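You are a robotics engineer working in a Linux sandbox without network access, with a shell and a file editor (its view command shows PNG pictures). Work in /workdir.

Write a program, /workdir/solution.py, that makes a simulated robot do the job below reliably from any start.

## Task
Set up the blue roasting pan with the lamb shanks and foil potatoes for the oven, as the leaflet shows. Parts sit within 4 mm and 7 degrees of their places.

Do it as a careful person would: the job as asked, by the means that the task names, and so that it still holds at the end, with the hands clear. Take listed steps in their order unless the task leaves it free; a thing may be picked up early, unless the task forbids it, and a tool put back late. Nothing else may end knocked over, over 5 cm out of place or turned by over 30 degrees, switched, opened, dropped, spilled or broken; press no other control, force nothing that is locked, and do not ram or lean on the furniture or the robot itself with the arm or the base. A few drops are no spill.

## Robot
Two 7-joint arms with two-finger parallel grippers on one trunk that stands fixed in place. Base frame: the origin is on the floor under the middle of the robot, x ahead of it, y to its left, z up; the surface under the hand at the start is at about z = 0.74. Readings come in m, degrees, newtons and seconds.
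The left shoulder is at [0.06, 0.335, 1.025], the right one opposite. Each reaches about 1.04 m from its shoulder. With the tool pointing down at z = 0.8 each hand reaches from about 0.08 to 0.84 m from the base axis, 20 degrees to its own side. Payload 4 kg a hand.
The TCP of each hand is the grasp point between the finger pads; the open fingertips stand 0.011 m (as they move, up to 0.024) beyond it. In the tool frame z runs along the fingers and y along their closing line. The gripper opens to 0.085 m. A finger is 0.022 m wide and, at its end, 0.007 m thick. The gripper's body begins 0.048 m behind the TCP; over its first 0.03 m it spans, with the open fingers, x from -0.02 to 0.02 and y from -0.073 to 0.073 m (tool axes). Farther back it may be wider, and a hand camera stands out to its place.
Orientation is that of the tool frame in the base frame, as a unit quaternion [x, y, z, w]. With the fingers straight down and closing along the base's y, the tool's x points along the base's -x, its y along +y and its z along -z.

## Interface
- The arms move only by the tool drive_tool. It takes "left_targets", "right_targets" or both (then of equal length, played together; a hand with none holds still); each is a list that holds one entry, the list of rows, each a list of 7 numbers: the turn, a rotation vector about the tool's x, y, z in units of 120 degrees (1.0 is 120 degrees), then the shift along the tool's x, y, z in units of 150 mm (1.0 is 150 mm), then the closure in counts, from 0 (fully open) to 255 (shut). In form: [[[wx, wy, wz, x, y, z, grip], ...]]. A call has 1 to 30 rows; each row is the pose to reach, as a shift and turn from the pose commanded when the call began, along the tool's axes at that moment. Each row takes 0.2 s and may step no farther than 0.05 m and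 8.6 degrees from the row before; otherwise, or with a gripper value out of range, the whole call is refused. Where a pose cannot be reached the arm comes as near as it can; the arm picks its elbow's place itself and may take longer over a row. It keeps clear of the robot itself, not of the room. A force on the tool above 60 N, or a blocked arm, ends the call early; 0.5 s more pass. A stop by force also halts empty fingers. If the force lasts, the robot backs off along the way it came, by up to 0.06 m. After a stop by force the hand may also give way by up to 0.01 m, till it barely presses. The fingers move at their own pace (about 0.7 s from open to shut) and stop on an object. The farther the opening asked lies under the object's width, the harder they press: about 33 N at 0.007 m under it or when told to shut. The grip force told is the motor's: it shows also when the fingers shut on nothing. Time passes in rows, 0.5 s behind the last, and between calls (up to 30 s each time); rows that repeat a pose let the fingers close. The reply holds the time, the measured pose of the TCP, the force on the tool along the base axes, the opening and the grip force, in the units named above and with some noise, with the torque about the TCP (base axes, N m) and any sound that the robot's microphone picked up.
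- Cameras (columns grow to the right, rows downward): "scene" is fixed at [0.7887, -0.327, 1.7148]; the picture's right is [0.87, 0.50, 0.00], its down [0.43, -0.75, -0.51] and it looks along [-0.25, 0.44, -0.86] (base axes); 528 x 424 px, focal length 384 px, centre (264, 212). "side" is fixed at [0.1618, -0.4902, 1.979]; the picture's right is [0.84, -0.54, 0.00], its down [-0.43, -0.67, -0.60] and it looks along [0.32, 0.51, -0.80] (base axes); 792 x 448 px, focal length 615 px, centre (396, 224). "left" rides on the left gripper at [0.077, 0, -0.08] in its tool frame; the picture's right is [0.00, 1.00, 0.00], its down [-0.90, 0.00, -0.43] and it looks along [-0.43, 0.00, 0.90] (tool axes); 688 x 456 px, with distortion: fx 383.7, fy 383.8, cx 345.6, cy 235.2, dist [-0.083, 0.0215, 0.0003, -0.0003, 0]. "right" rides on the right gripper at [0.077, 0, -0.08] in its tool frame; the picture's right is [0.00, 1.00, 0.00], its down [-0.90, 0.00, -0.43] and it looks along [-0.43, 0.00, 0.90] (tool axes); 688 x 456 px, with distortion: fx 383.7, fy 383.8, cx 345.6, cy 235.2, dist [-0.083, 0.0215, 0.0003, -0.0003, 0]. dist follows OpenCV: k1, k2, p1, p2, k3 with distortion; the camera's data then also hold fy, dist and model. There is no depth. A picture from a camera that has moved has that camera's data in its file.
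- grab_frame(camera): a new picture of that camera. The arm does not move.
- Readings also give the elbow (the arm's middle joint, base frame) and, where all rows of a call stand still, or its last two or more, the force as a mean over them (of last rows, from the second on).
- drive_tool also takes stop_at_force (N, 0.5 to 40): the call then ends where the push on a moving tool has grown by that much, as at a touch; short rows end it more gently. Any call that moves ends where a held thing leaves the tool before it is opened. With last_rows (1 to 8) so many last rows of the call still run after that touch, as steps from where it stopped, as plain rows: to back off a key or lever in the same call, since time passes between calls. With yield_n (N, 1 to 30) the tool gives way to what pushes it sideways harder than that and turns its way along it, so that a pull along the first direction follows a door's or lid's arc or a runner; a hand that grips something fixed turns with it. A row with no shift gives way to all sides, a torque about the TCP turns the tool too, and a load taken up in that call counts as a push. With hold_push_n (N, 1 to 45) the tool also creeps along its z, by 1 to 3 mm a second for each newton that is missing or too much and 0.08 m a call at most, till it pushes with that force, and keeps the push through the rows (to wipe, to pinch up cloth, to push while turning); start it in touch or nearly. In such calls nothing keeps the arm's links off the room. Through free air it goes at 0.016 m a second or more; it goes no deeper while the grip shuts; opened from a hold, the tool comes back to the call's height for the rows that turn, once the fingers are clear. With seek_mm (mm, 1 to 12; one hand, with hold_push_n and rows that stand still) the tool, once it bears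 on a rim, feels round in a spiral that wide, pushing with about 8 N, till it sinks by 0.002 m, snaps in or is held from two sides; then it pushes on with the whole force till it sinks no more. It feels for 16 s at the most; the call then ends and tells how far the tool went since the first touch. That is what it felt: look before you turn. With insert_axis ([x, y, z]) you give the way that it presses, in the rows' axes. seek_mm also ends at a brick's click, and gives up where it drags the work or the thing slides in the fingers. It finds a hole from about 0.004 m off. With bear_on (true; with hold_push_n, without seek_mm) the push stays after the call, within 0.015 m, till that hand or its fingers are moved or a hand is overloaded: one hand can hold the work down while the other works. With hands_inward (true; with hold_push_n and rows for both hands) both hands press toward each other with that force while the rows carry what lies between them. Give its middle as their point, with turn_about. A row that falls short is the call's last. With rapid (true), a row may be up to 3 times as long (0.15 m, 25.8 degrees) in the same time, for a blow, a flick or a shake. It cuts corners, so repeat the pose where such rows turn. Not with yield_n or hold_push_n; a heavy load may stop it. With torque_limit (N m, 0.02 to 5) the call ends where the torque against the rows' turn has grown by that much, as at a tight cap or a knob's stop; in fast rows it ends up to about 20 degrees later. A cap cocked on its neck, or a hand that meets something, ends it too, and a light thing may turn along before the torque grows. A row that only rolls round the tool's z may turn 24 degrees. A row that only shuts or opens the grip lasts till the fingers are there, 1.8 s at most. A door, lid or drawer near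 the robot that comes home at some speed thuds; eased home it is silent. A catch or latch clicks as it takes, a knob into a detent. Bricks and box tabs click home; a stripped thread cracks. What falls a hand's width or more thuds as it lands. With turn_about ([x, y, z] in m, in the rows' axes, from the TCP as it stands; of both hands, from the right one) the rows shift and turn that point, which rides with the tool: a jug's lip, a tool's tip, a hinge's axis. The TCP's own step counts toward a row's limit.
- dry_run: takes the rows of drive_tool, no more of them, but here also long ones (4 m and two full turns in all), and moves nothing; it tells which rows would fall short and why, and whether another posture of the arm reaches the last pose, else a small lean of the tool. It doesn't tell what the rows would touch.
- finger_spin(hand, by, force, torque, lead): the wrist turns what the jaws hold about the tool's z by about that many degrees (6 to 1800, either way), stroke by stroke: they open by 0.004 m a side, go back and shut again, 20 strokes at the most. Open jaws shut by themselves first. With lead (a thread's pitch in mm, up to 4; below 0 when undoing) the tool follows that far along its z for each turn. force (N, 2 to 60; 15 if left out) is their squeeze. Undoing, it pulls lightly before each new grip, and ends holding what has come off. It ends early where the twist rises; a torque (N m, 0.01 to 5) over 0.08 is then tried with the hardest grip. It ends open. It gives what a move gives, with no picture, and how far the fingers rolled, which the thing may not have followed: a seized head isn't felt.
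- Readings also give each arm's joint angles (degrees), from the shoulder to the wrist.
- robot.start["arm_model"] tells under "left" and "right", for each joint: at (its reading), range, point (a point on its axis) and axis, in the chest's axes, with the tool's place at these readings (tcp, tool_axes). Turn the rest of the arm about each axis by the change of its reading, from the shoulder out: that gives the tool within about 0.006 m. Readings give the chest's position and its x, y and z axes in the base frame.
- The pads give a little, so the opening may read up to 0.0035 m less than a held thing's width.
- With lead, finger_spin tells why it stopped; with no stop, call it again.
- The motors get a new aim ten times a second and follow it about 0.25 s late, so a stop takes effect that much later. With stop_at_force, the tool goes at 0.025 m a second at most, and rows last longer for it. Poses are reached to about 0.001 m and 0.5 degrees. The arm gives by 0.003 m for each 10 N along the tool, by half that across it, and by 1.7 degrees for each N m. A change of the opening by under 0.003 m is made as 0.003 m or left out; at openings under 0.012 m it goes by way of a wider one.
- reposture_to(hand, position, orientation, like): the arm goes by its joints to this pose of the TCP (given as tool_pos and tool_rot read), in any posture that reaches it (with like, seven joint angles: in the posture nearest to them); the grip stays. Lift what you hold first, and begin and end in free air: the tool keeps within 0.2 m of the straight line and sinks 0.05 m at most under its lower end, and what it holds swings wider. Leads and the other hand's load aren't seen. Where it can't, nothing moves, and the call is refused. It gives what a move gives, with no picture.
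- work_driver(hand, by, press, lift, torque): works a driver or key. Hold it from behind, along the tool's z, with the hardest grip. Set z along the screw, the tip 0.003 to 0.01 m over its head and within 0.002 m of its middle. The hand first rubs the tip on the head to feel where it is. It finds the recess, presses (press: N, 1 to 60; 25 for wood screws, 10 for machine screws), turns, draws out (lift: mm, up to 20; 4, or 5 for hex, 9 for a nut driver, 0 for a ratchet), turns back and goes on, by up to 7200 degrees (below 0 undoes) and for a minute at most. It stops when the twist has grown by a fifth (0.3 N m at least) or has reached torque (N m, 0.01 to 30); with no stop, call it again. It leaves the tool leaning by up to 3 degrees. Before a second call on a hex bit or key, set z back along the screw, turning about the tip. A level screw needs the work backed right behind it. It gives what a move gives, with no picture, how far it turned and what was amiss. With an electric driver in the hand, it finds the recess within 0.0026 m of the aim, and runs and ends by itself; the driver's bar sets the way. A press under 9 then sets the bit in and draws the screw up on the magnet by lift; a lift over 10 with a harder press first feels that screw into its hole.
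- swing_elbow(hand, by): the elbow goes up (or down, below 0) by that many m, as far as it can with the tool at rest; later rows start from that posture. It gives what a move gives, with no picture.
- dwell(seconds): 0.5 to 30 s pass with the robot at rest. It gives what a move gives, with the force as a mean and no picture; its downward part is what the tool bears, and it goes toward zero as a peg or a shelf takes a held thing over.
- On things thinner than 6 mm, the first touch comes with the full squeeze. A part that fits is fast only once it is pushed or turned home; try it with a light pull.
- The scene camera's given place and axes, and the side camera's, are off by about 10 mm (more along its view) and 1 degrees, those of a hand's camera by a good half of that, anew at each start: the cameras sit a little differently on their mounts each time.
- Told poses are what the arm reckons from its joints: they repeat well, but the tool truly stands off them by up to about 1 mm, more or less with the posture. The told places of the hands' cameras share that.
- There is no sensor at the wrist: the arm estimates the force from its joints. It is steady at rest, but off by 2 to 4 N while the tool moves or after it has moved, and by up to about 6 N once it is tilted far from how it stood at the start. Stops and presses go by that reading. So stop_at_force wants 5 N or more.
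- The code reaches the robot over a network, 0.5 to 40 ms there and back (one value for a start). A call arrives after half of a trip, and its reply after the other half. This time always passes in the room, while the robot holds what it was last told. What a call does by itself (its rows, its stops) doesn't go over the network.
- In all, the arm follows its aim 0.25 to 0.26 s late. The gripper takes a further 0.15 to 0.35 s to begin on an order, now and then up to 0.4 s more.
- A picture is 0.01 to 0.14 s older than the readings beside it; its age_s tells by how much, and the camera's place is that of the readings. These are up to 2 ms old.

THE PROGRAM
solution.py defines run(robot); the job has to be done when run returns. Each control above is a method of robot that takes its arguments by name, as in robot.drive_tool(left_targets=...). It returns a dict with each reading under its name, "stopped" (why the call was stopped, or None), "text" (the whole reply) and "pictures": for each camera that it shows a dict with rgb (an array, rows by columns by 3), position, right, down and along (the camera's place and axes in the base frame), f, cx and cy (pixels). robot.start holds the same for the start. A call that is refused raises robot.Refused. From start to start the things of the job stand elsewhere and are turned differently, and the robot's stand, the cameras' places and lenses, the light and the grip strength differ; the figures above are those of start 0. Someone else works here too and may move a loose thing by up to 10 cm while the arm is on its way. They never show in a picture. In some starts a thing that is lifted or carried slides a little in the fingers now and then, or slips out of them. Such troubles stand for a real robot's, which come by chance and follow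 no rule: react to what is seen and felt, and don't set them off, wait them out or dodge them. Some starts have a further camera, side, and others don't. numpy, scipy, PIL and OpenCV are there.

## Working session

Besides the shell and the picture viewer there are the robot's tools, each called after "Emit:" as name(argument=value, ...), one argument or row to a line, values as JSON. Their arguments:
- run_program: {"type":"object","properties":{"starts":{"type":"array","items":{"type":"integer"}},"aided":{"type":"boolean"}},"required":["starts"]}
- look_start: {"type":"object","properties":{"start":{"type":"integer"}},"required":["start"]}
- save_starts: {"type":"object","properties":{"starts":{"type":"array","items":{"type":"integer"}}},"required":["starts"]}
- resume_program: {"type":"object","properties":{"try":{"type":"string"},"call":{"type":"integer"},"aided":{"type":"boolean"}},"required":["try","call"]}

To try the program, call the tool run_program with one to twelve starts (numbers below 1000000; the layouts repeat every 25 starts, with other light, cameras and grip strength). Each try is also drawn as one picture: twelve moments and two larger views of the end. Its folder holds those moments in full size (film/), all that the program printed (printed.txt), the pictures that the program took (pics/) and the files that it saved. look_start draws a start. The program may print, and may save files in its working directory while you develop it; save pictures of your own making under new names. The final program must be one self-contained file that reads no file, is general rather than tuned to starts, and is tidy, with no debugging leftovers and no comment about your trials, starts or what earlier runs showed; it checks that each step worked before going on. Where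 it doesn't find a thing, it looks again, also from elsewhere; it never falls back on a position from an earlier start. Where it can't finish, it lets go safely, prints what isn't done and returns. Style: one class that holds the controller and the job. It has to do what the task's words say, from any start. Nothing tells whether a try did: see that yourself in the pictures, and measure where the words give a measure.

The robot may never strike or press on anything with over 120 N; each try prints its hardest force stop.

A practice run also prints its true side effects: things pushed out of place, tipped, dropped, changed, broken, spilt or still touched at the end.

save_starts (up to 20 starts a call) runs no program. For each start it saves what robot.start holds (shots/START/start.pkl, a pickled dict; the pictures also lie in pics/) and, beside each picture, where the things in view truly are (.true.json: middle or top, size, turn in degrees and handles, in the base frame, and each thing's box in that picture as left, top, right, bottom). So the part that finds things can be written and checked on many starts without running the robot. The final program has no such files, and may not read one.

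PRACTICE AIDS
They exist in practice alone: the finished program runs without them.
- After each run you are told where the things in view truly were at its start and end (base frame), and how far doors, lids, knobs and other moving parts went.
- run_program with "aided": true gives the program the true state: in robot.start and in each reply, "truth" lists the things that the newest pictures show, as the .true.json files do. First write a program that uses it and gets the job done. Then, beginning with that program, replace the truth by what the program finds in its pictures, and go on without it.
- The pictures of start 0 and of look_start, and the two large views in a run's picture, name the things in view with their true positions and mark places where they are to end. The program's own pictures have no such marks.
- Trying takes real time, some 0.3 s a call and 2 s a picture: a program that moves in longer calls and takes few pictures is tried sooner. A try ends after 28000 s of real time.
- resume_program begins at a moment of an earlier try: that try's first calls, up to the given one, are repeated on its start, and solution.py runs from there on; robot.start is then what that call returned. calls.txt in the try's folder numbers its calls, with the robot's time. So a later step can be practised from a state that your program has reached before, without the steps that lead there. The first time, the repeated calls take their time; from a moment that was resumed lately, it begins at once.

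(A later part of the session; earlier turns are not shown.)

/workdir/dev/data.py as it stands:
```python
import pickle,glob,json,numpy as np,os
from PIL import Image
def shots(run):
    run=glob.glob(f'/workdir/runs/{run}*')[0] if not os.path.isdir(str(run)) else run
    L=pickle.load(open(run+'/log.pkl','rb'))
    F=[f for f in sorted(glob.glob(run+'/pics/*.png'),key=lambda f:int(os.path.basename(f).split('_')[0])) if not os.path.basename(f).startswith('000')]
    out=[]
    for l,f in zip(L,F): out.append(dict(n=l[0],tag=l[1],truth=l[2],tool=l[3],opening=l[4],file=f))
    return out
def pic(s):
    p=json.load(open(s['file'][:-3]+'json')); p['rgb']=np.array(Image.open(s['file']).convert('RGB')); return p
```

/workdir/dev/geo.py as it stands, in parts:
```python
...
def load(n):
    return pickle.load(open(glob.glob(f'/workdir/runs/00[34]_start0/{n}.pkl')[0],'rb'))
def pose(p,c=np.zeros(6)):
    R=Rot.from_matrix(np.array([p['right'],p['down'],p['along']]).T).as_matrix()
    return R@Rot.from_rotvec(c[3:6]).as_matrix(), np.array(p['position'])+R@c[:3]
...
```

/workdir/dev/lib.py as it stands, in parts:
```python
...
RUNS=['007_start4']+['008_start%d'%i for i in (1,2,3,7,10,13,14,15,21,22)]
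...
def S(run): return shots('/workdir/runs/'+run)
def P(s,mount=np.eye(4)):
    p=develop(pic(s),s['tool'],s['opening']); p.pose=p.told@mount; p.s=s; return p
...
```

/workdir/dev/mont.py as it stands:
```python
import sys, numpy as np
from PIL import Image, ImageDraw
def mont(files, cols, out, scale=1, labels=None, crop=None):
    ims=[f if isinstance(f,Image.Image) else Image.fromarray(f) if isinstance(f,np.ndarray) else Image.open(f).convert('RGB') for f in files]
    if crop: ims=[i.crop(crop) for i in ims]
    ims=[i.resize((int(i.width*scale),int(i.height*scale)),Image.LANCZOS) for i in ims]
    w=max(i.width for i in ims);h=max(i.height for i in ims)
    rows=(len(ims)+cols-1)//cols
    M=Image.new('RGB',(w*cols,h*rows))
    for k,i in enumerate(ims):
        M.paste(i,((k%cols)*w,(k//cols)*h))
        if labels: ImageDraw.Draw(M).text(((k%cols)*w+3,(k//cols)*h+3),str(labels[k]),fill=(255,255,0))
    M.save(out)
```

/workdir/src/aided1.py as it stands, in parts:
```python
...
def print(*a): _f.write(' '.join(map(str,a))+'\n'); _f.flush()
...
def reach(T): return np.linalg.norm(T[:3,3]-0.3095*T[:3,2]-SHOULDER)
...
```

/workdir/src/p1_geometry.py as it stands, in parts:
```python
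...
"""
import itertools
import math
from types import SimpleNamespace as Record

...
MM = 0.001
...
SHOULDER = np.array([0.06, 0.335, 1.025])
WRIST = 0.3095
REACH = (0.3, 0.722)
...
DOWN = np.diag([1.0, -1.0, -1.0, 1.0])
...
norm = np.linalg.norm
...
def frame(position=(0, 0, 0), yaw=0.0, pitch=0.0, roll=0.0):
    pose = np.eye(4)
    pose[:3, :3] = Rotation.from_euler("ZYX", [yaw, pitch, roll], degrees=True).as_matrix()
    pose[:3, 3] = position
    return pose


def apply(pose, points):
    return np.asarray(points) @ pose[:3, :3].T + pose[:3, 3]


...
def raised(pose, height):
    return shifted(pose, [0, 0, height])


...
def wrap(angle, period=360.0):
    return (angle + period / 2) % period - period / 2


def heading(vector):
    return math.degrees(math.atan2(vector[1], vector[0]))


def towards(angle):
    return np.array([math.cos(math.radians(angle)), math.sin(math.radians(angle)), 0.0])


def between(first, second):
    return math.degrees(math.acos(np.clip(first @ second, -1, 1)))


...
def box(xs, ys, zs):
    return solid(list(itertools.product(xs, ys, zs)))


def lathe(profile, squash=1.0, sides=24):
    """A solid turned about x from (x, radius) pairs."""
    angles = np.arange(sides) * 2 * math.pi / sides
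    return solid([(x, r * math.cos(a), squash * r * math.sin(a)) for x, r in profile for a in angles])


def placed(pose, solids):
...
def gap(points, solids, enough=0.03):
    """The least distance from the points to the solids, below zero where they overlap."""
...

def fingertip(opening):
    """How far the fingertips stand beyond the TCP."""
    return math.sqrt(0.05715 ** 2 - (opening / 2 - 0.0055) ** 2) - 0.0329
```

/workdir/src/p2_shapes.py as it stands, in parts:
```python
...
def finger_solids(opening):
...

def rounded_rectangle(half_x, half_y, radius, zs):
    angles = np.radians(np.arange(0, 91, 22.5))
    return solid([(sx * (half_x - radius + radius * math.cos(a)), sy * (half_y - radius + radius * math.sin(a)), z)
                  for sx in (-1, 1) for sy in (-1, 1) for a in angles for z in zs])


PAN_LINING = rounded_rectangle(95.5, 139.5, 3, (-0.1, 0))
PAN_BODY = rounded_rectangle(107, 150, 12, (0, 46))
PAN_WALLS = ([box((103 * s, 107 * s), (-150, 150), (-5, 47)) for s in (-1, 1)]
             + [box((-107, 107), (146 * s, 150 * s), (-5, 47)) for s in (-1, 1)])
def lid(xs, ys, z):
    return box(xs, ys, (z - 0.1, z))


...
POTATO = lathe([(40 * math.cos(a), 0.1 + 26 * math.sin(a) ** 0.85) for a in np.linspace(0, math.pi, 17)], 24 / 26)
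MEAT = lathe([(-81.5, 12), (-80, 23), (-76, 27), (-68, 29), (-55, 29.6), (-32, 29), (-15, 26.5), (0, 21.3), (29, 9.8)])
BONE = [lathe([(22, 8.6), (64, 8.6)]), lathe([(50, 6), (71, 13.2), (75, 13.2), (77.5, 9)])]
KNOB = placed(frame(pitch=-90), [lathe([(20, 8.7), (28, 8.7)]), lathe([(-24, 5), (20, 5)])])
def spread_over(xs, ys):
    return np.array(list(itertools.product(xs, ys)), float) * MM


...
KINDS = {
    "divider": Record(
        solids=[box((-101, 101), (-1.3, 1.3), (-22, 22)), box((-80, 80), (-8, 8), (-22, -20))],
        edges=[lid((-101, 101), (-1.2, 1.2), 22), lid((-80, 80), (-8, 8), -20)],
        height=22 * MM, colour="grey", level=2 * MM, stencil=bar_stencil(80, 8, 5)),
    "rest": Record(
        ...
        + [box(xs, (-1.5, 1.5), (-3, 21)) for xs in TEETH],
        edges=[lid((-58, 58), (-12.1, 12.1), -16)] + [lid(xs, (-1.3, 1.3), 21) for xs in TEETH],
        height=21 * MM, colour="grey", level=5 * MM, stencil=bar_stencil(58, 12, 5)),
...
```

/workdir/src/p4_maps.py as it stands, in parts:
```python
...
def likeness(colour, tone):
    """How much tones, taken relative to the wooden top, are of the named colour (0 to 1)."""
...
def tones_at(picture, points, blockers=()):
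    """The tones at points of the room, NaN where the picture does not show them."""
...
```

```bash
cd /workdir; grep -h -i "moved\|DROP\|tilted\|lost\|unreach\|skip" runs/00[78]*/dev.txt | cut -c1-230; cat > dev/t_st.py <<'E'
from lib import *
import json
for i in range(25):
    s=pickle.load(open(f'/workdir/shots/{i}/start.pkl','rb'))
    print(i,np.array(s['left_tool_pos']),np.array(s['left_tool_rot']),np.array(s['right_tool_pos']),end=' | ' if i%2==0 else '\n')
E
cd dev; python3 t_st.py; echo; cat layouts.py | head -30
```

```text
unreachable rest
DROP carry {'name': 'lamb shank', 'centre': [0.728, 0.422, 0.774], 'size': [0.159, 0.058, 0.058], 'yaw': 0.0, 'tilt': 0, 'foot_top_z': [0.745, 0.803]}
DROP at lift {'name': 'lamb shank', 'centre': [0.736, 0.423, 0.774], 'size': [0.159, 0.058, 0.058], 'yaw': 1.0, 'tilt': 0, 'foot_top_z': [0.745, 0.803]}
DROP at lift {'name': 'lamb shank', 'centre': [0.741, 0.422, 0.774], 'size': [0.159, 0.058, 0.058], 'yaw': 3.0, 'tilt': 0, 'foot_top_z': [0.745, 0.803]}
DROP at lift {'name': 'lamb shank', 'centre': [0.748, 0.425, 0.774], 'size': [0.159, 0.058, 0.058], 'yaw': 5.0, 'tilt': 0, 'foot_top_z': [0.745, 0.803]}
potato moved at hover [-0.058  0.012  0.   ]
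DROP at lift {'name': 'pan divider', 'centre': [0.421, 0.352, 0.767], 'size': [0.016, 0.202, 0.044], 'yaw': -87.0, 'tilt': 0, 'foot_top_z': [0.745, 0.789]}
DROP at lift {'name': 'bone rest', 'centre': [0.469, 0.426, 0.761], 'size': [0.116, 0.024, 0.042], 'yaw': -37.0, 'tilt': 0, 'foot_top_z': [0.74, 0.782]}
DROP at lift {'name': 'bone rest', 'centre': [0.375, 0.598, 0.761], 'size': [0.116, 0.024, 0.042], 'yaw': 136.0, 'tilt': 0, 'foot_top_z': [0.74, 0.782]}
skip wall shank
DROP at lift {'name': 'pan divider', 'centre': [0.563, 0.418, 0.762], 'size': [0.016, 0.202, 0.044], 'yaw': 172.0, 'tilt': 0, 'foot_top_z': [0.74, 0.784]}
unreachable rest
rack moved at hover [ 0.024 -0.024  0.   ]
DROP carry {'name': 'foil-wrapped potato', 'centre': [0.778, 0.307, 0.773], 'size': [0.08, 0.052, 0.048], 'yaw': 0.0, 'tilt': 0, 'foot_top_z': [0.749, 0.796]}
potato moved at hover [-0.055  0.024  0.   ]
shank moved at hover [-0.008  0.094  0.001]
shank tilted {'name': 'lamb shank', 'centre': [0.41, 0.676, 0.77], 'size': [0.159, 0.058, 0.058], 'yaw': 81.0, 'tilt': 123, 'foot_top_z': [0.73, 0.81]}
DROP carry {'name': 'foil-wrapped potato', 'centre': [0.655, 0.15, 0.764], 'size': [0.08, 0.052, 0.048], 'yaw': -3.0, 'tilt': 0, 'foot_top_z': [0.74, 0.788]}
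DROP carry {'name': 'foil-wrapped potato', 'centre': [0.502, 0.06, 0.765], 'size': [0.08, 0.052, 0.048], 'yaw': 128.0, 'tilt': 55, 'foot_top_z': [0.727, 0.804]}
DROP carry {'name': 'foil-wrapped potato', 'centre': [0.728, 0.309, 0.773], 'size': [0.08, 0.052, 0.048], 'yaw': 1.0, 'tilt': 0, 'foot_top_z': [0.749, 0.796]}
DROP at lift {'name': 'foil-wrapped potato', 'centre': [0.731, 0.308, 0.773], 'size': [0.08, 0.052, 0.048], 'yaw': -9.0, 'tilt': 0, 'foot_top_z': [0.749, 0.796]}
DROP at lift {'name': 'foil-wrapped potato', 'centre': [0.733, 0.309, 0.773], 'size': [0.08, 0.052, 0.048], 'yaw': -28.0, 'tilt': 0, 'foot_top_z': [0.749, 0.796]}
DROP at lift {'name': 'foil-wrapped potato', 'centre': [0.736, 0.309, 0.773], 'size': [0.08, 0.052, 0.048], 'yaw': -38.0, 'tilt': 0, 'foot_top_z': [0.749, 0.796]}
DROP at lift {'name': 'foil-wrapped potato', 'centre': [0.633, 0.303, 0.773], 'size': [0.08, 0.052, 0.048], 'yaw': 162.0, 'tilt': 0, 'foot_top_z': [0.749, 0.796]}
DROP at lift {'name': 'foil-wrapped potato', 'centre': [0.635, 0.304, 0.773], 'size': [0.08, 0.052, 0.048], 'yaw': 140.0, 'tilt': 0, 'foot_top_z': [0.749, 0.796]}
DROP at lift {'name': 'foil-wrapped potato', 'centre': [0.638, 0.307, 0.773], 'size': [0.08, 0.052, 0.048], 'yaw': 133.0, 'tilt': 0, 'foot_top_z': [0.749, 0.796]}
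DROP at lift {'name': 'foil-wrapped potato', 'centre': [0.639, 0.307, 0.773], 'size': [0.08, 0.052, 0.048], 'yaw': 132.0, 'tilt': 0, 'foot_top_z': [0.749, 0.797]}
unreachable rest
unreachable shank
potato moved at hover [0.003 0.06  0.   ]
0 [0.56 0.51 1.  ] [0. 1. 0. 0.] [0.38 0.01 1.05] | 1 [0.48 0.44 1.  ] [0. 1. 0. 0.] [ 0.54 -0.08  0.99]
2 [0.48 0.58 0.99] [0. 1. 0. 0.] [ 0.38 -0.01  1.06] | 3 [0.45 0.44 1.08] [-0.  1.  0.  0.] [ 0.38 -0.03  1.04]
4 [0.41 0.4  1.09] [0. 1. 0. 0.] [ 0.38 -0.01  1.06] | 5 [0.41 0.52 1.1 ] [0. 1. 0. 0.] [0.38 0.03 1.09]
6 [0.46 0.41 1.07] [ 0.  1. -0.  0.] [0.38 0.   1.07] | 7 [0.54 0.53 0.99] [0. 1. 0. 0.] [0.38 0.03 1.02]
8 [0.47 0.59 1.02] [-0.  1.  0.  0.] [ 0.52 -0.45  1.02] | 9 [0.47 0.59 1.02] [0. 1. 0. 0.] [0.45 0.08 1.05]
10 [0.42 0.47 1.07] [0. 1. 0. 0.] [ 0.38 -0.01  1.09] | 11 [0.47 0.49 1.08] [-0.  1.  0.  0.] [ 0.45 -0.07  1.01]
12 [0.48 0.58 1.02] [0. 1. 0. 0.] [ 0.51 -0.47  1.09] | 13 [0.42 0.35 1.08] [-0.  1.  0.  0.] [ 0.46 -0.06  1.02]
14 [0.43 0.66 1.03] [0. 1. 0. 0.] [0.38 0.   1.07] | 15 [0.43 0.34 1.07] [-0.  1.  0.  0.] [ 0.37 -0.03  1.05]
16 [0.49 0.46 1.06] [0. 1. 0. 0.] [ 0.38 -0.01  0.99] | 17 [0.46 0.44 1.09] [-0.  1.  0.  0.] [ 0.37 -0.03  1.02]
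18 [0.46 0.48 1.02] [0. 1. 0. 0.] [0.38 0.01 1.  ] | 19 [0.38 0.57 1.02] [0. 1. 0. 0.] [0.38 0.01 1.04]
20 [0.47 0.44 1.04] [0. 1. 0. 0.] [ 0.38 -0.02  1.08] | 21 [0.53 0.54 1.02] [0. 1. 0. 0.] [ 0.38 -0.01  1.01]
22 [0.41 0.53 1.09] [-0.  1.  0.  0.] [ 0.52 -0.46  0.99] | 23 [0.49 0.44 1.04] [0. 1. 0. 0.] [ 0.38 -0.02  1.03]
24 [0.42 0.41 1.08] [0. 1. 0. 0.] [ 0.5  -0.5   1.04] | 
import json,pickle,numpy as np
def things(i):
    th={}
    for c in ['scene','side','left','right']:
        try: d=json.load(open(f'/workdir/shots/{i}/pics/000_{c}.true.json'))
        except: continue
        for t in d['things']: th[(t['name'],tuple(t['centre']))]=t
    return [th[k] for k in sorted(th)]
if __name__=='__main__':
  for i in range(27):
    T=things(i); s=''
    for n,a in [('blue roasting pan','P'),('pan divider','D'),('bone rest','B'),('potato rack','R'),('lamb shank','S'),('foil-wrapped potato','p'),('leaflet','L')]:
        for t in T:
            if t['name']==n: s+=f" {a}({t['centre'][0]*1000:.0f},{t['centre'][1]*1000:.0f}" + (f",{t['yaw']:.0f})" if a not in 'p' else ')')+('' if t['foot_top_z'][0]==0.74 else '^')+('' if t['tilt']==0 else f"T{t['tilt']}")
    print(i,s)
  print({(t['name'],tuple(t['size'])) for i in range(40) for t in things(i)})
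  for i in range(0,40,3):
    s=pickle.load(open(f'shots/{i}/start.pkl','rb')); p=s['pictures']['left']; print(i,p['rgb'].shape,p['f'],p['cx'],p['cy'],p.get('dist'),p.get('model'),s['chest position'],list(s['pictures']),s['left_joint angles'])
```

```bash
cd /workdir/dev; cat > t_ext.py <<'E'
from lib import *
cal=pickle.load(open('cal.pkl','rb')); ims=[]
def wood_ends(pictures, wood, start, way, width, length):
    steps = np.arange(0, length, CELL)
    across = np.linspace(-width / 2, width / 2, 25)[:, None] * np.cross([0, 0, 1], way)
    points = (start + steps[:, None, None] * way + across).reshape(-1, 3)
    views = [likeness("wood", tones_at(picture, points) - wood) for picture in pictures]
    shares = np.nan_to_num(np.fmax.reduce(views)).reshape(len(steps), -1).mean(axis=1)
    return steps[np.flatnonzero(shares > 0.3).max(initial=0)], shares
for run in RUNS:
    m,pan,true=cal[run]; sh=S(run)[:9]; pics=[P(s,m) for s in sh]
    g=np.c_[spread_over(range(330,600,10),range(0,600,10)),np.full(27*60,TABLE)]
    wood=np.nanmedian(np.vstack([tones_at(p,g) for p in pics[:5]]),0)
    px,py=pan[:2,3]
    w,a=wood_ends(pics,wood,np.array([px-.2,py,TABLE]),towards(90),.25,.7)
    f,b=wood_ends(pics,wood,np.array([px,py,TABLE]),towards(180),.4,.7)
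    l,c=wood_ends(pics,wood,np.array([px,py,TABLE]),towards(0),.2,.3)
    print(run,pan[:2,3],'wall %.3f front %.3f leaflet %.3f'%(w,f,l),a[int(w/CELL)-4:int(w/CELL)+4],c[int(l/CELL)-3:int(l/CELL)+3],a[int(w/CELL)+3:].max().round(2),b[int(f/CELL)+3:].max().round(2),c[int(l/CELL)+3:].max().round(2))
E
python3 t_ext.py
```

```text
007_start4 [0.68 0.36] wall 0.406 front 0.462 leaflet 0.166 [1.   1.   1.   1.   0.99 0.22 0.   0.  ] [1.   1.   0.87 0.57 0.17 0.  ] 0.0 0.0 0.25Traceback (most recent call last):
  File "/workdir/dev/t_ext.py", line 18, in <module>
    print(run,pan[:2,3],'wall %.3f front %.3f leaflet %.3f'%(w,f,l),a[int(w/CELL)-4:int(w/CELL)+4],c[int(l/CELL)-3:int(l/CELL)+3],a[int(w/CELL)+3:].max().round(2),b[int(f/CELL)+3:].max().round(2),c[int(l/CELL)+3:].max().round(2))
                                                                                                                                                                                                    ~~~~~~~~~~~~~~~~~~~~~^^
    return umr_maximum(a, axis, None, out, keepdims, initial, where)
ValueError: zero-size array to reduction operation maximum which has no identity
```

```bash
cd /workdir; for f in $(grep -l "DROP at lift {'name': '\(lamb\|foil\)" runs/008*/dev.txt); do echo $f; grep -B7 "DROP at lift {'name': '\(lamb\|foil\)" $f | cut -c1-170 | head -24; done; cd dev; sed -i 's/\.max()\.round/.max(initial=0).round/g' t_ext.py; python3 t_ext.py
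```

```text
runs/008_start1/dev.txt
   lift t=139.9 err [ -1.7   1.1 -80.3] yaw 0 tilt 0 open 0.0376
   above t=142.6 err [ -1.8  63.8 -65. ] yaw 0 tilt 0 open 0.0
DROP carry {'name': 'lamb shank', 'centre': [0.728, 0.422, 0.774], 'size': [0.159, 0.058, 0.058], 'yaw': 0.0, 'tilt': 0, 'foot_top_z': [0.745, 0.803]}
shank pitch 0 ok False grip 0.0416 39.8 [-11.2, 62.6, -9.5, 46.5, 8.8, 71.1, 4.2]
   grip t=151.8 err [ -0.7   0.  -20.4] yaw 0 tilt 0 open 0.0416
      ! 89 stopped in row 4 (left hand): the held thing left the tool; the commanded pose is now the measured one
   lift t=153.1 err [  7.9   0.1 -72.9] yaw 1 tilt 0 open 0.0
DROP at lift {'name': 'lamb shank', 'centre': [0.736, 0.423, 0.774], 'size': [0.159, 0.058, 0.058], 'yaw': 1.0, 'tilt': 0, 'foot_top_z': [0.745, 0.803]}
shank pitch 0 ok False grip 0.0408 39.2 [-10.5, 63.9, -8.2, 43.5, 8.0, 72.7, 3.4]
   grip t=162.2 err [ -2.2   0.7 -20.4] yaw 1 tilt 0 open 0.0408
      ! 97 stopped in row 4 (left hand): the held thing left the tool; the commanded pose is now the measured one
   lift t=163.3 err [  4.2  -0.5 -75.3] yaw 2 tilt 0 open 0.0228
DROP at lift {'name': 'lamb shank', 'centre': [0.741, 0.422, 0.774], 'size': [0.159, 0.058, 0.058], 'yaw': 3.0, 'tilt': 0, 'foot_top_z': [0.745, 0.803]}
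shank pitch 0 ok False grip 0.042 38.7 [-10.0, 64.8, -7.1, 41.3, 6.7, 74.0, 2.1]
   grip t=172.7 err [ -0.9  -0.4 -20.1] yaw 0 tilt 0 open 0.042
      ! 105 stopped in row 4 (left hand): the held thing left the tool; the commanded pose is now the measured one
   lift t=173.9 err [  7.    2.  -71.3] yaw 2 tilt 0 open 0.0
DROP at lift {'name': 'lamb shank', 'centre': [0.748, 0.425, 0.774], 'size': [0.159, 0.058, 0.058], 'yaw': 5.0, 'tilt': 0, 'foot_top_z': [0.745, 0.803]}
runs/008_start2/dev.txt
   lift t=238.8 err [ -5.5   3.1 -80.2] yaw 2 tilt 0 open 0.0365
   above t=242.1 err [ -0.3 -62.  -64.8] yaw 1 tilt 0 open 0.0
DROP carry {'name': 'foil-wrapped potato', 'centre': [0.728, 0.309, 0.773], 'size': [0.08, 0.052, 0.048], 'yaw': 1.0, 'tilt': 0, 'foot_top_z': [0.749, 0.796]}
potato pitch 0 ok False grip 0.0 27.6 [-2.9, 62.1, -13.7, 46.8, 12.8, 71.3, -8.6]
   grip t=251.6 err [ -1.5   0.1 -31.2] yaw -10 tilt 0 open 0.0
      ! 159 stopped in row 3 (left hand): the held thing left the tool; the commanded pose is now the measured one
   lift t=252.6 err [  5.7  -2.3 -60.5] yaw -10 tilt 0 open 0.0
DROP at lift {'name': 'foil-wrapped potato', 'centre': [0.731, 0.308, 0.773], 'size': [0.08, 0.052, 0.048], 'yaw': -9.0, 'tilt': 0, 'foot_top_z': [0.749, 0.796]}
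potato pitch 0 ok False grip 0.0 27.8 [-3.9, 63.1, -16.8, 45.1, 15.4, 72.8, 0.4]
   grip t=262.0 err [ -1.4   0.4 -31. ] yaw -19 tilt 0 open 0.0
      ! 167 stopped in row 3 (left hand): the held thing left the tool; the commanded pose is now the measured one
   lift t=263.0 err [  2.7   2.7 -63.3] yaw -19 tilt 0 open 0.0
DROP at lift {'name': 'foil-wrapped potato', 'centre': [0.733, 0.309, 0.773], 'size': [0.08, 0.052, 0.048], 'yaw': -28.0, 'tilt': 0, 'foot_top_z': [0.749, 0.796]}
potato pitch 0 ok False grip 0.0 27.8 [-4.5, 63.7, -19.3, 44.3, 18.0, 73.4, 18.5]
   grip t=273.1 err [ -1.   -0.2 -31.3] yaw -10 tilt 0 open 0.0
      ! 175 stopped in row 3 (left hand): the held thing left the tool; the commanded pose is now the measured one
   lift t=274.1 err [  3.8   2.  -63.6] yaw -10 tilt 0 open 0.0
DROP at lift {'name': 'foil-wrapped potato', 'centre': [0.736, 0.309, 0.773], 'size': [0.08, 0.052, 0.048], 'yaw': -38.0, 'tilt': 0, 'foot_top_z': [0.749, 0.796]}
potato pitch 0 ok False grip 0.0 27.4 [-4.0, 49.2, -12.5, 75.3, 11.4, 56.4, -10.7]
   grip t=285.2 err [ -1.7  -0.2 -31.1] yaw -17 tilt 0 open 0.0
      ! 183 stopped in row 3 (left hand): the held thing left the tool; the commanded pose is now the measured one
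   lift t=286.1 err [  3.6  -0.7 -63.1] yaw -18 tilt 0 open 0.0
DROP at lift {'name': 'foil-wrapped potato', 'centre': [0.633, 0.303, 0.773], 'size': [0.08, 0.052, 0.048], 'yaw': 162.0, 'tilt': 0, 'foot_top_z': [0.749, 0.796]}
potato pitch 0 ok False grip 0.0 27.5 [-5.9, 49.5, -16.0, 75.6, 14.7, 56.1, 5.2]
007_start4 [0.68 0.36] wall 0.406 front 0.462 leaflet 0.166 [1.   1.   1.   1.   0.99 0.22 0.   0.  ] [1.   1.   0.87 0.57 0.17 0.  ] 0.0 0.0 0.25
008_start1 [0.73 0.31] wall 0.408 front 0.462 leaflet 0.298 [1.   1.   1.   1.   0.72 0.01 0.   0.  ] [0.37 0.37 0.39 0.44] 0.0 0.0 0.0
008_start2 [0.68 0.41] wall 0.404 front 0.462 leaflet 0.290 [1.   1.   1.   1.   1.   0.09 0.   0.  ] [0.32 0.32 0.34 0.3  0.19 0.13] 0.0 0.0 0.12
008_start3 [0.68 0.31] wall 0.408 front 0.462 leaflet 0.162 [1.   1.   1.   1.   0.49 0.   0.   0.  ] [1.   1.   1.   0.93 0.02 0.  ] 0.0 0.0 0.28
008_start7 [0.68 0.41] wall 0.406 front 0.462 leaflet 0.296 [0.87 0.98 1.   1.   0.96 0.2  0.12 0.12] [0.39 0.37 0.35 0.33 0.26] 0.12 0.0 0.0
008_start10 [0.68 0.36] wall 0.406 front 0.462 leaflet 0.296 [1.   1.   1.   1.   0.97 0.09 0.   0.  ] [0.11 0.18 0.29 0.31 0.28] 0.0 0.0 0.0
008_start13 [0.68 0.32] wall 0.408 front 0.464 leaflet 0.158 [0.96 0.96 0.96 0.96 0.95 0.04 0.   0.  ] [1.   1.   1.   0.94 0.13 0.  ] 0.0 0.0 0.28
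008_start14 [0.73 0.42] wall 0.406 front 0.462 leaflet 0.254 [0.88 0.88 0.88 0.88 0.81 0.18 0.   0.  ] [0.13 0.21 0.26 0.3  0.29 0.24] 0.0 0.0 0.21
008_start15 [0.68 0.37] wall 0.406 front 0.462 leaflet 0.152 [1.   1.   1.   1.   0.98 0.06 0.   0.  ] [1.   1.   0.86 0.45 0.   0.  ] 0.0 0.0 0.14
008_start21 [0.68 0.36] wall 0.406 front 0.462 leaflet 0.298 [1.   1.   1.   1.   0.99 0.05 0.   0.  ] [0.61 0.6  0.56 0.53] 0.0 0.0 0.0
008_start22 [0.73 0.47] wall 0.406 front 0.462 leaflet 0.298 [1.   1.   1.   1.   0.62 0.   0.   0.  ] [0.3  0.32 0.32 0.35] 0.0 0.0 0.0
```

```bash
cd /workdir; python3 - <<'E'
import re
p='src/p1_geometry.py'; s=open(p).read()
s=s.replace('''import itertools
import math
''','''import functools
import itertools
import math
''')
s=s.replace('''def fingertip(opening):
    """How far the fingertips stand beyond the TCP."""
    return math.sqrt(0.05715 ** 2 - (opening / 2 - 0.0055) ** 2) - 0.0329
''','''def surface(solids, spacing):
    """The corners of the solids, and points that cover their faces at about this spacing."""
    points = []
    for piece in solids:
        for triangle in piece.corners[ConvexHull(piece.corners).simplices]:
            count = math.ceil(norm(triangle - np.roll(triangle, 1, axis=0), axis=1).max() / spacing)
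            shares = [(i, j, count - i - j) for i in range(count + 1) for j in range(count + 1 - i)]
            points.append(np.array(shares) / count @ triangle)
    points = np.vstack([piece.corners for piece in solids] + points)
    return points[np.unique((points / spacing).round(), axis=0, return_index=True)[1]]


def levelled(pose, slack=180.0):
    """The pose without its roll, and without its pitch if that is within the slack."""
    pitch = -math.degrees(math.asin(np.clip(pose[2, 0], -1, 1)))
    return frame(pose[:3, 3], heading(pose[:3, 0]), pitch if abs(pitch) > slack else 0)


# ---------------------------------------------------------------- the arm
# A stance is a pose of the tool as six numbers: its position, its yaw, and its tip's lean along x and y.

def pose_of(stance):
    leaning = frame(stance[:3])
    leaning[:3, :3] = Rotation.from_rotvec([stance[5], -stance[4], 0], degrees=True).as_matrix()
    return leaning @ frame(yaw=stance[3]) @ DOWN


def stance_of(pose, near=0.0):
    """The stance of a pose, with the yaw that is nearest to the given one."""
    lean = between(pose[:3, 2], DOWN[:3, 2]) * towards(heading(pose[:3, 2]))[:2]
    yaw = -heading(pose_of([0, 0, 0, 0, *lean])[:3, :3].T @ pose[:3, 0])
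    return np.array([*pose[:3, 3], near + wrap(yaw - near), *lean])


def bearing(position):
    return heading(position[:3] - SHOULDER)


def stretch(pose):
    return norm(apply(pose, [0, 0, -WRIST]) - SHOULDER)


def reachable(pose, slack=0.0):
    leans_out = pose[:3, 2] @ towards(bearing(pose[:3, 3]))
    return REACH[0] < stretch(pose) < REACH[1] + slack and leans_out > -0.27


def eased(stance):
    """The stance, leant outward by a few degrees if it is just beyond reach."""
    excess = np.clip(stretch(pose_of(stance)) - REACH[1], 0, 0.03)
    return stance + np.r_[0, 0, 0, 0, math.degrees(excess / WRIST) * towards(bearing(stance))[:2]]


def path_through(stances, step):
    """The stances from the first to the last, in steps that one row may take."""
    path = []
    for start, end in zip(stances, stances[1:]):
        change = end - start
        rows = max(norm(change[:3]) / step, (abs(change[3]) + norm(change[4:])) / 7.5)
        path += list(np.linspace(start, end, math.ceil(rows - 0.01) + 1)[1:])
    return path or [stances[-1]]


def fingertip(opening):
    """How far the fingertips stand beyond the TCP."""
    return math.sqrt(0.05715 ** 2 - (opening / 2 - 0.0055) ** 2) - 0.0329
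''')
open(p,'w').write(s)

p='src/p2_shapes.py'; s=open(p).read()
s=s.replace('''def rounded_rectangle(''','''HAND_BODY = (placed(frame(pitch=90), [lathe([(75, 40), (90, 47), (360, 47)], sides=12)])
             + [box((-53, 0), (-30, 30), (-116, -80)), box((0, 100), (-16, 16), (-110, -76)),
                box((0, 85), (-46, 46), (-165, -130))])


@functools.cache
def hand_points(opening):
    fingers = finger_solids(opening)
    return np.vstack([surface(fingers[::2], 3 * MM), surface(fingers[1::2], 7 * MM), surface(HAND_BODY, 18 * MM)])


def rounded_rectangle(''')
s=s.replace('''PAN_BODY = rounded_rectangle(107, 150, 12, (0, 46))
''','')
s=s.replace("edges=[lid((-58, 58), (-12.1, 12.1), -16)]","edges=[lid((-58, 58), (-12.1, 12.1), -15)]")
s=s.replace('''MEAT = lathe([(-81.5, 12), (-80, 23), (-76, 27), (-68, 29), (-55, 29.6), (-32, 29), (-15, 26.5), (0, 21.3), (29, 9.8)])
BONE = [lathe([(22, 8.6), (64, 8.6)]), lathe([(50, 6), (71, 13.2), (75, 13.2), (77.5, 9)])]''','''MEAT = lathe([(-80.5, 12), (-79, 23), (-75, 27), (-67, 29), (-54, 29.5), (-31, 29), (-14, 26.5), (1, 21.3), (30, 9.8)])
BONE = [lathe([(23, 8.6), (65, 8.6)]), lathe([(51, 6), (72, 13.2), (76, 13.2), (78.5, 9)])]''')
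open(p,'w').write(s)
E
cd dev; cat > t_grip.py <<'E'
from lib import *
t0=time.time(); print(len(hand_points(0.05)),time.time()-t0, HAND_BODY[0].corners[:,2].min())
SE=[("divider",0,0,22,0),("rest",46,76,21,90),("rack",0,-77,28,0),("shank",0,109,29,0),("shank",0,43,29,0),("potato",48,-110,28,0),("potato",-48,-110,28,0),("potato",48,-44,28,0),("potato",-48,-44,28,0)]
seat=[frame(np.array(s[1:4])*MM,s[4]) for s in SE]
def G(x,w,depth,roll,pitch=0,turn=0): return frame([x*MM,0,0],turn)@frame(roll=roll)@frame(pitch=pitch)@DOWN@frame([0,0,depth*MM-fingertip(w*MM)])
def test(i,x,w,rel,depth,rolls,turn=0,alls=False,pitch=0):
    ob={'pan':PAN_WALLS}
    for j in range(9 if alls else i):
        if j!=i: ob[SE[j][0]+str(j)]=placed(seat[j],KINDS[SE[j][0]].solids)
    for r in rolls:
        B=seat[i]@G(x,w,depth,r,pitch,turn); o={}
        for k,v in ob.items():
            g=min([gap(apply(B@frame([0,0,-d*MM]),hand_points(rel*MM)),v) for d in (0,12,25)]+[gap(apply(raised(B,d*MM),hand_points(w*MM)),v) for d in (12,25)])
            if g<0.006: o[k]=round(g*1000,1)
        print(SE[i][0],i,'x',x,'rel',rel,'depth',depth,'turn',turn,'roll',r,{k:float(v) for k,v in o.items()})
test(3,-15,55,60,5,(0,10,15,20,25,30)); test(3,-5,52.5,56,4,(0,10,15,20,30)); test(4,-5,52.5,56,4,(-10,0,10)); test(4,0,48,53,4,(-10,0,10))
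test(5,0,51,55,5,(0,-10,-15,-20)); test(5,0,51,55,3,(-10,-15,-20));test(7,0,51,55,5,(-10,0,10)); test(7,0,51,55,5,(0,),pitch=-15)
print('regrasp'); test(5,0,51,56,3,(0,-10,-15,-20),alls=True); test(5,0,80,85,3,(-20,-10,0,10,20),turn=90,alls=True); test(3,0,48,53,4,(0,10,15),alls=True); test(3,5,44,49,4,(0,10,15),alls=True)
E
python3 t_grip.py
```

```text
2049 0.012956380844116211 -0.36
shank 3 x -15 rel 60 depth 5 turn 0 roll 0 {'pan': -1.8}
shank 3 x -15 rel 60 depth 5 turn 0 roll 10 {'pan': -1.9}
shank 3 x -15 rel 60 depth 5 turn 0 roll 15 {'pan': -1.4}
shank 3 x -15 rel 60 depth 5 turn 0 roll 20 {'pan': 0.2}
shank 3 x -15 rel 60 depth 5 turn 0 roll 25 {'pan': 1.4}
shank 3 x -15 rel 60 depth 5 turn 0 roll 30 {'pan': 2.6}
shank 3 x -5 rel 56 depth 4 turn 0 roll 0 {'pan': -1.9}
shank 3 x -5 rel 56 depth 4 turn 0 roll 10 {'pan': -1.2}
shank 3 x -5 rel 56 depth 4 turn 0 roll 15 {'pan': 0.5}
shank 3 x -5 rel 56 depth 4 turn 0 roll 20 {'pan': 2.3}
shank 3 x -5 rel 56 depth 4 turn 0 roll 30 {'pan': 4.6}
shank 4 x -5 rel 56 depth 4 turn 0 roll -10 {'divider0': 3.2, 'shank3': -2.6}
shank 4 x -5 rel 56 depth 4 turn 0 roll 0 {'divider0': 0.7, 'shank3': 0.6}
shank 4 x -5 rel 56 depth 4 turn 0 roll 10 {'divider0': -1.3, 'shank3': 3.7}
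shank 4 x 0 rel 53 depth 4 turn 0 roll -10 {'divider0': 4.7, 'shank3': -0.8}
shank 4 x 0 rel 53 depth 4 turn 0 roll 0 {'divider0': 2.2, 'shank3': 3.2}
shank 4 x 0 rel 53 depth 4 turn 0 roll 10 {'divider0': -0.7}
potato 5 x 0 rel 55 depth 5 turn 0 roll 0 {'pan': -1.9}
potato 5 x 0 rel 55 depth 5 turn 0 roll -10 {'pan': -2.0, 'rack2': 5.8}
potato 5 x 0 rel 55 depth 5 turn 0 roll -15 {'pan': -0.4, 'rack2': 2.9}
potato 5 x 0 rel 55 depth 5 turn 0 roll -20 {'pan': 1.4, 'rack2': 0.1}
potato 5 x 0 rel 55 depth 3 turn 0 roll -10 {'pan': -1.5}
potato 5 x 0 rel 55 depth 3 turn 0 roll -15 {'pan': 0.3, 'rack2': 4.8}
potato 5 x 0 rel 55 depth 3 turn 0 roll -20 {'pan': 2.1, 'rack2': 2.0}
potato 7 x 0 rel 55 depth 5 turn 0 roll -10 {'divider0': -1.0, 'rack2': 5.8, 'potato5': 4.8}
potato 7 x 0 rel 55 depth 5 turn 0 roll 0 {'divider0': 2.2, 'potato5': 1.6}
potato 7 x 0 rel 55 depth 5 turn 0 roll 10 {'divider0': 4.5, 'rack2': 5.8, 'potato5': -1.3}
potato 7 x 0 rel 55 depth 5 turn 0 roll 0 {'divider0': 2.2, 'potato5': 1.4}
regrasp
potato 5 x 0 rel 56 depth 3 turn 0 roll 0 {'pan': -1.6, 'potato7': 2.1}
potato 5 x 0 rel 56 depth 3 turn 0 roll -10 {'pan': -1.8, 'potato7': -1.8}
potato 5 x 0 rel 56 depth 3 turn 0 roll -15 {'pan': -0.1, 'rack2': 4.9, 'potato7': -3.2}
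potato 5 x 0 rel 56 depth 3 turn 0 roll -20 {'pan': 1.7, 'rack2': 2.0, 'potato7': -8.7}
potato 5 x 0 rel 85 depth 3 turn 90 roll -20 {'rack2': -2.0, 'potato6': -10.0}
potato 5 x 0 rel 85 depth 3 turn 90 roll -10 {'pan': 2.9, 'rack2': 5.7, 'potato6': -0.6}
potato 5 x 0 rel 85 depth 3 turn 90 roll 0 {'pan': -0.5, 'rack2': 5.6, 'potato6': 3.8}
potato 5 x 0 rel 85 depth 3 turn 90 roll 10 {'pan': -1.9}
potato 5 x 0 rel 85 depth 3 turn 90 roll 20 {'pan': -2.0, 'rack2': -2.0}
shank 3 x 0 rel 53 depth 4 turn 0 roll 0 {'pan': -1.9, 'shank4': 3.2}
shank 3 x 0 rel 53 depth 4 turn 0 roll 10 {'pan': -0.0, 'shank4': -0.8}
shank 3 x 0 rel 53 depth 4 turn 0 roll 15 {'pan': 1.9, 'shank4': -6.3}
shank 3 x 5 rel 49 depth 4 turn 0 roll 0 {'pan': -0.5}
shank 3 x 5 rel 49 depth 4 turn 0 roll 10 {'pan': 1.9, 'shank4': 0.8}
shank 3 x 5 rel 49 depth 4 turn 0 roll 15 {'pan': 3.6, 'shank4': -4.4}
```

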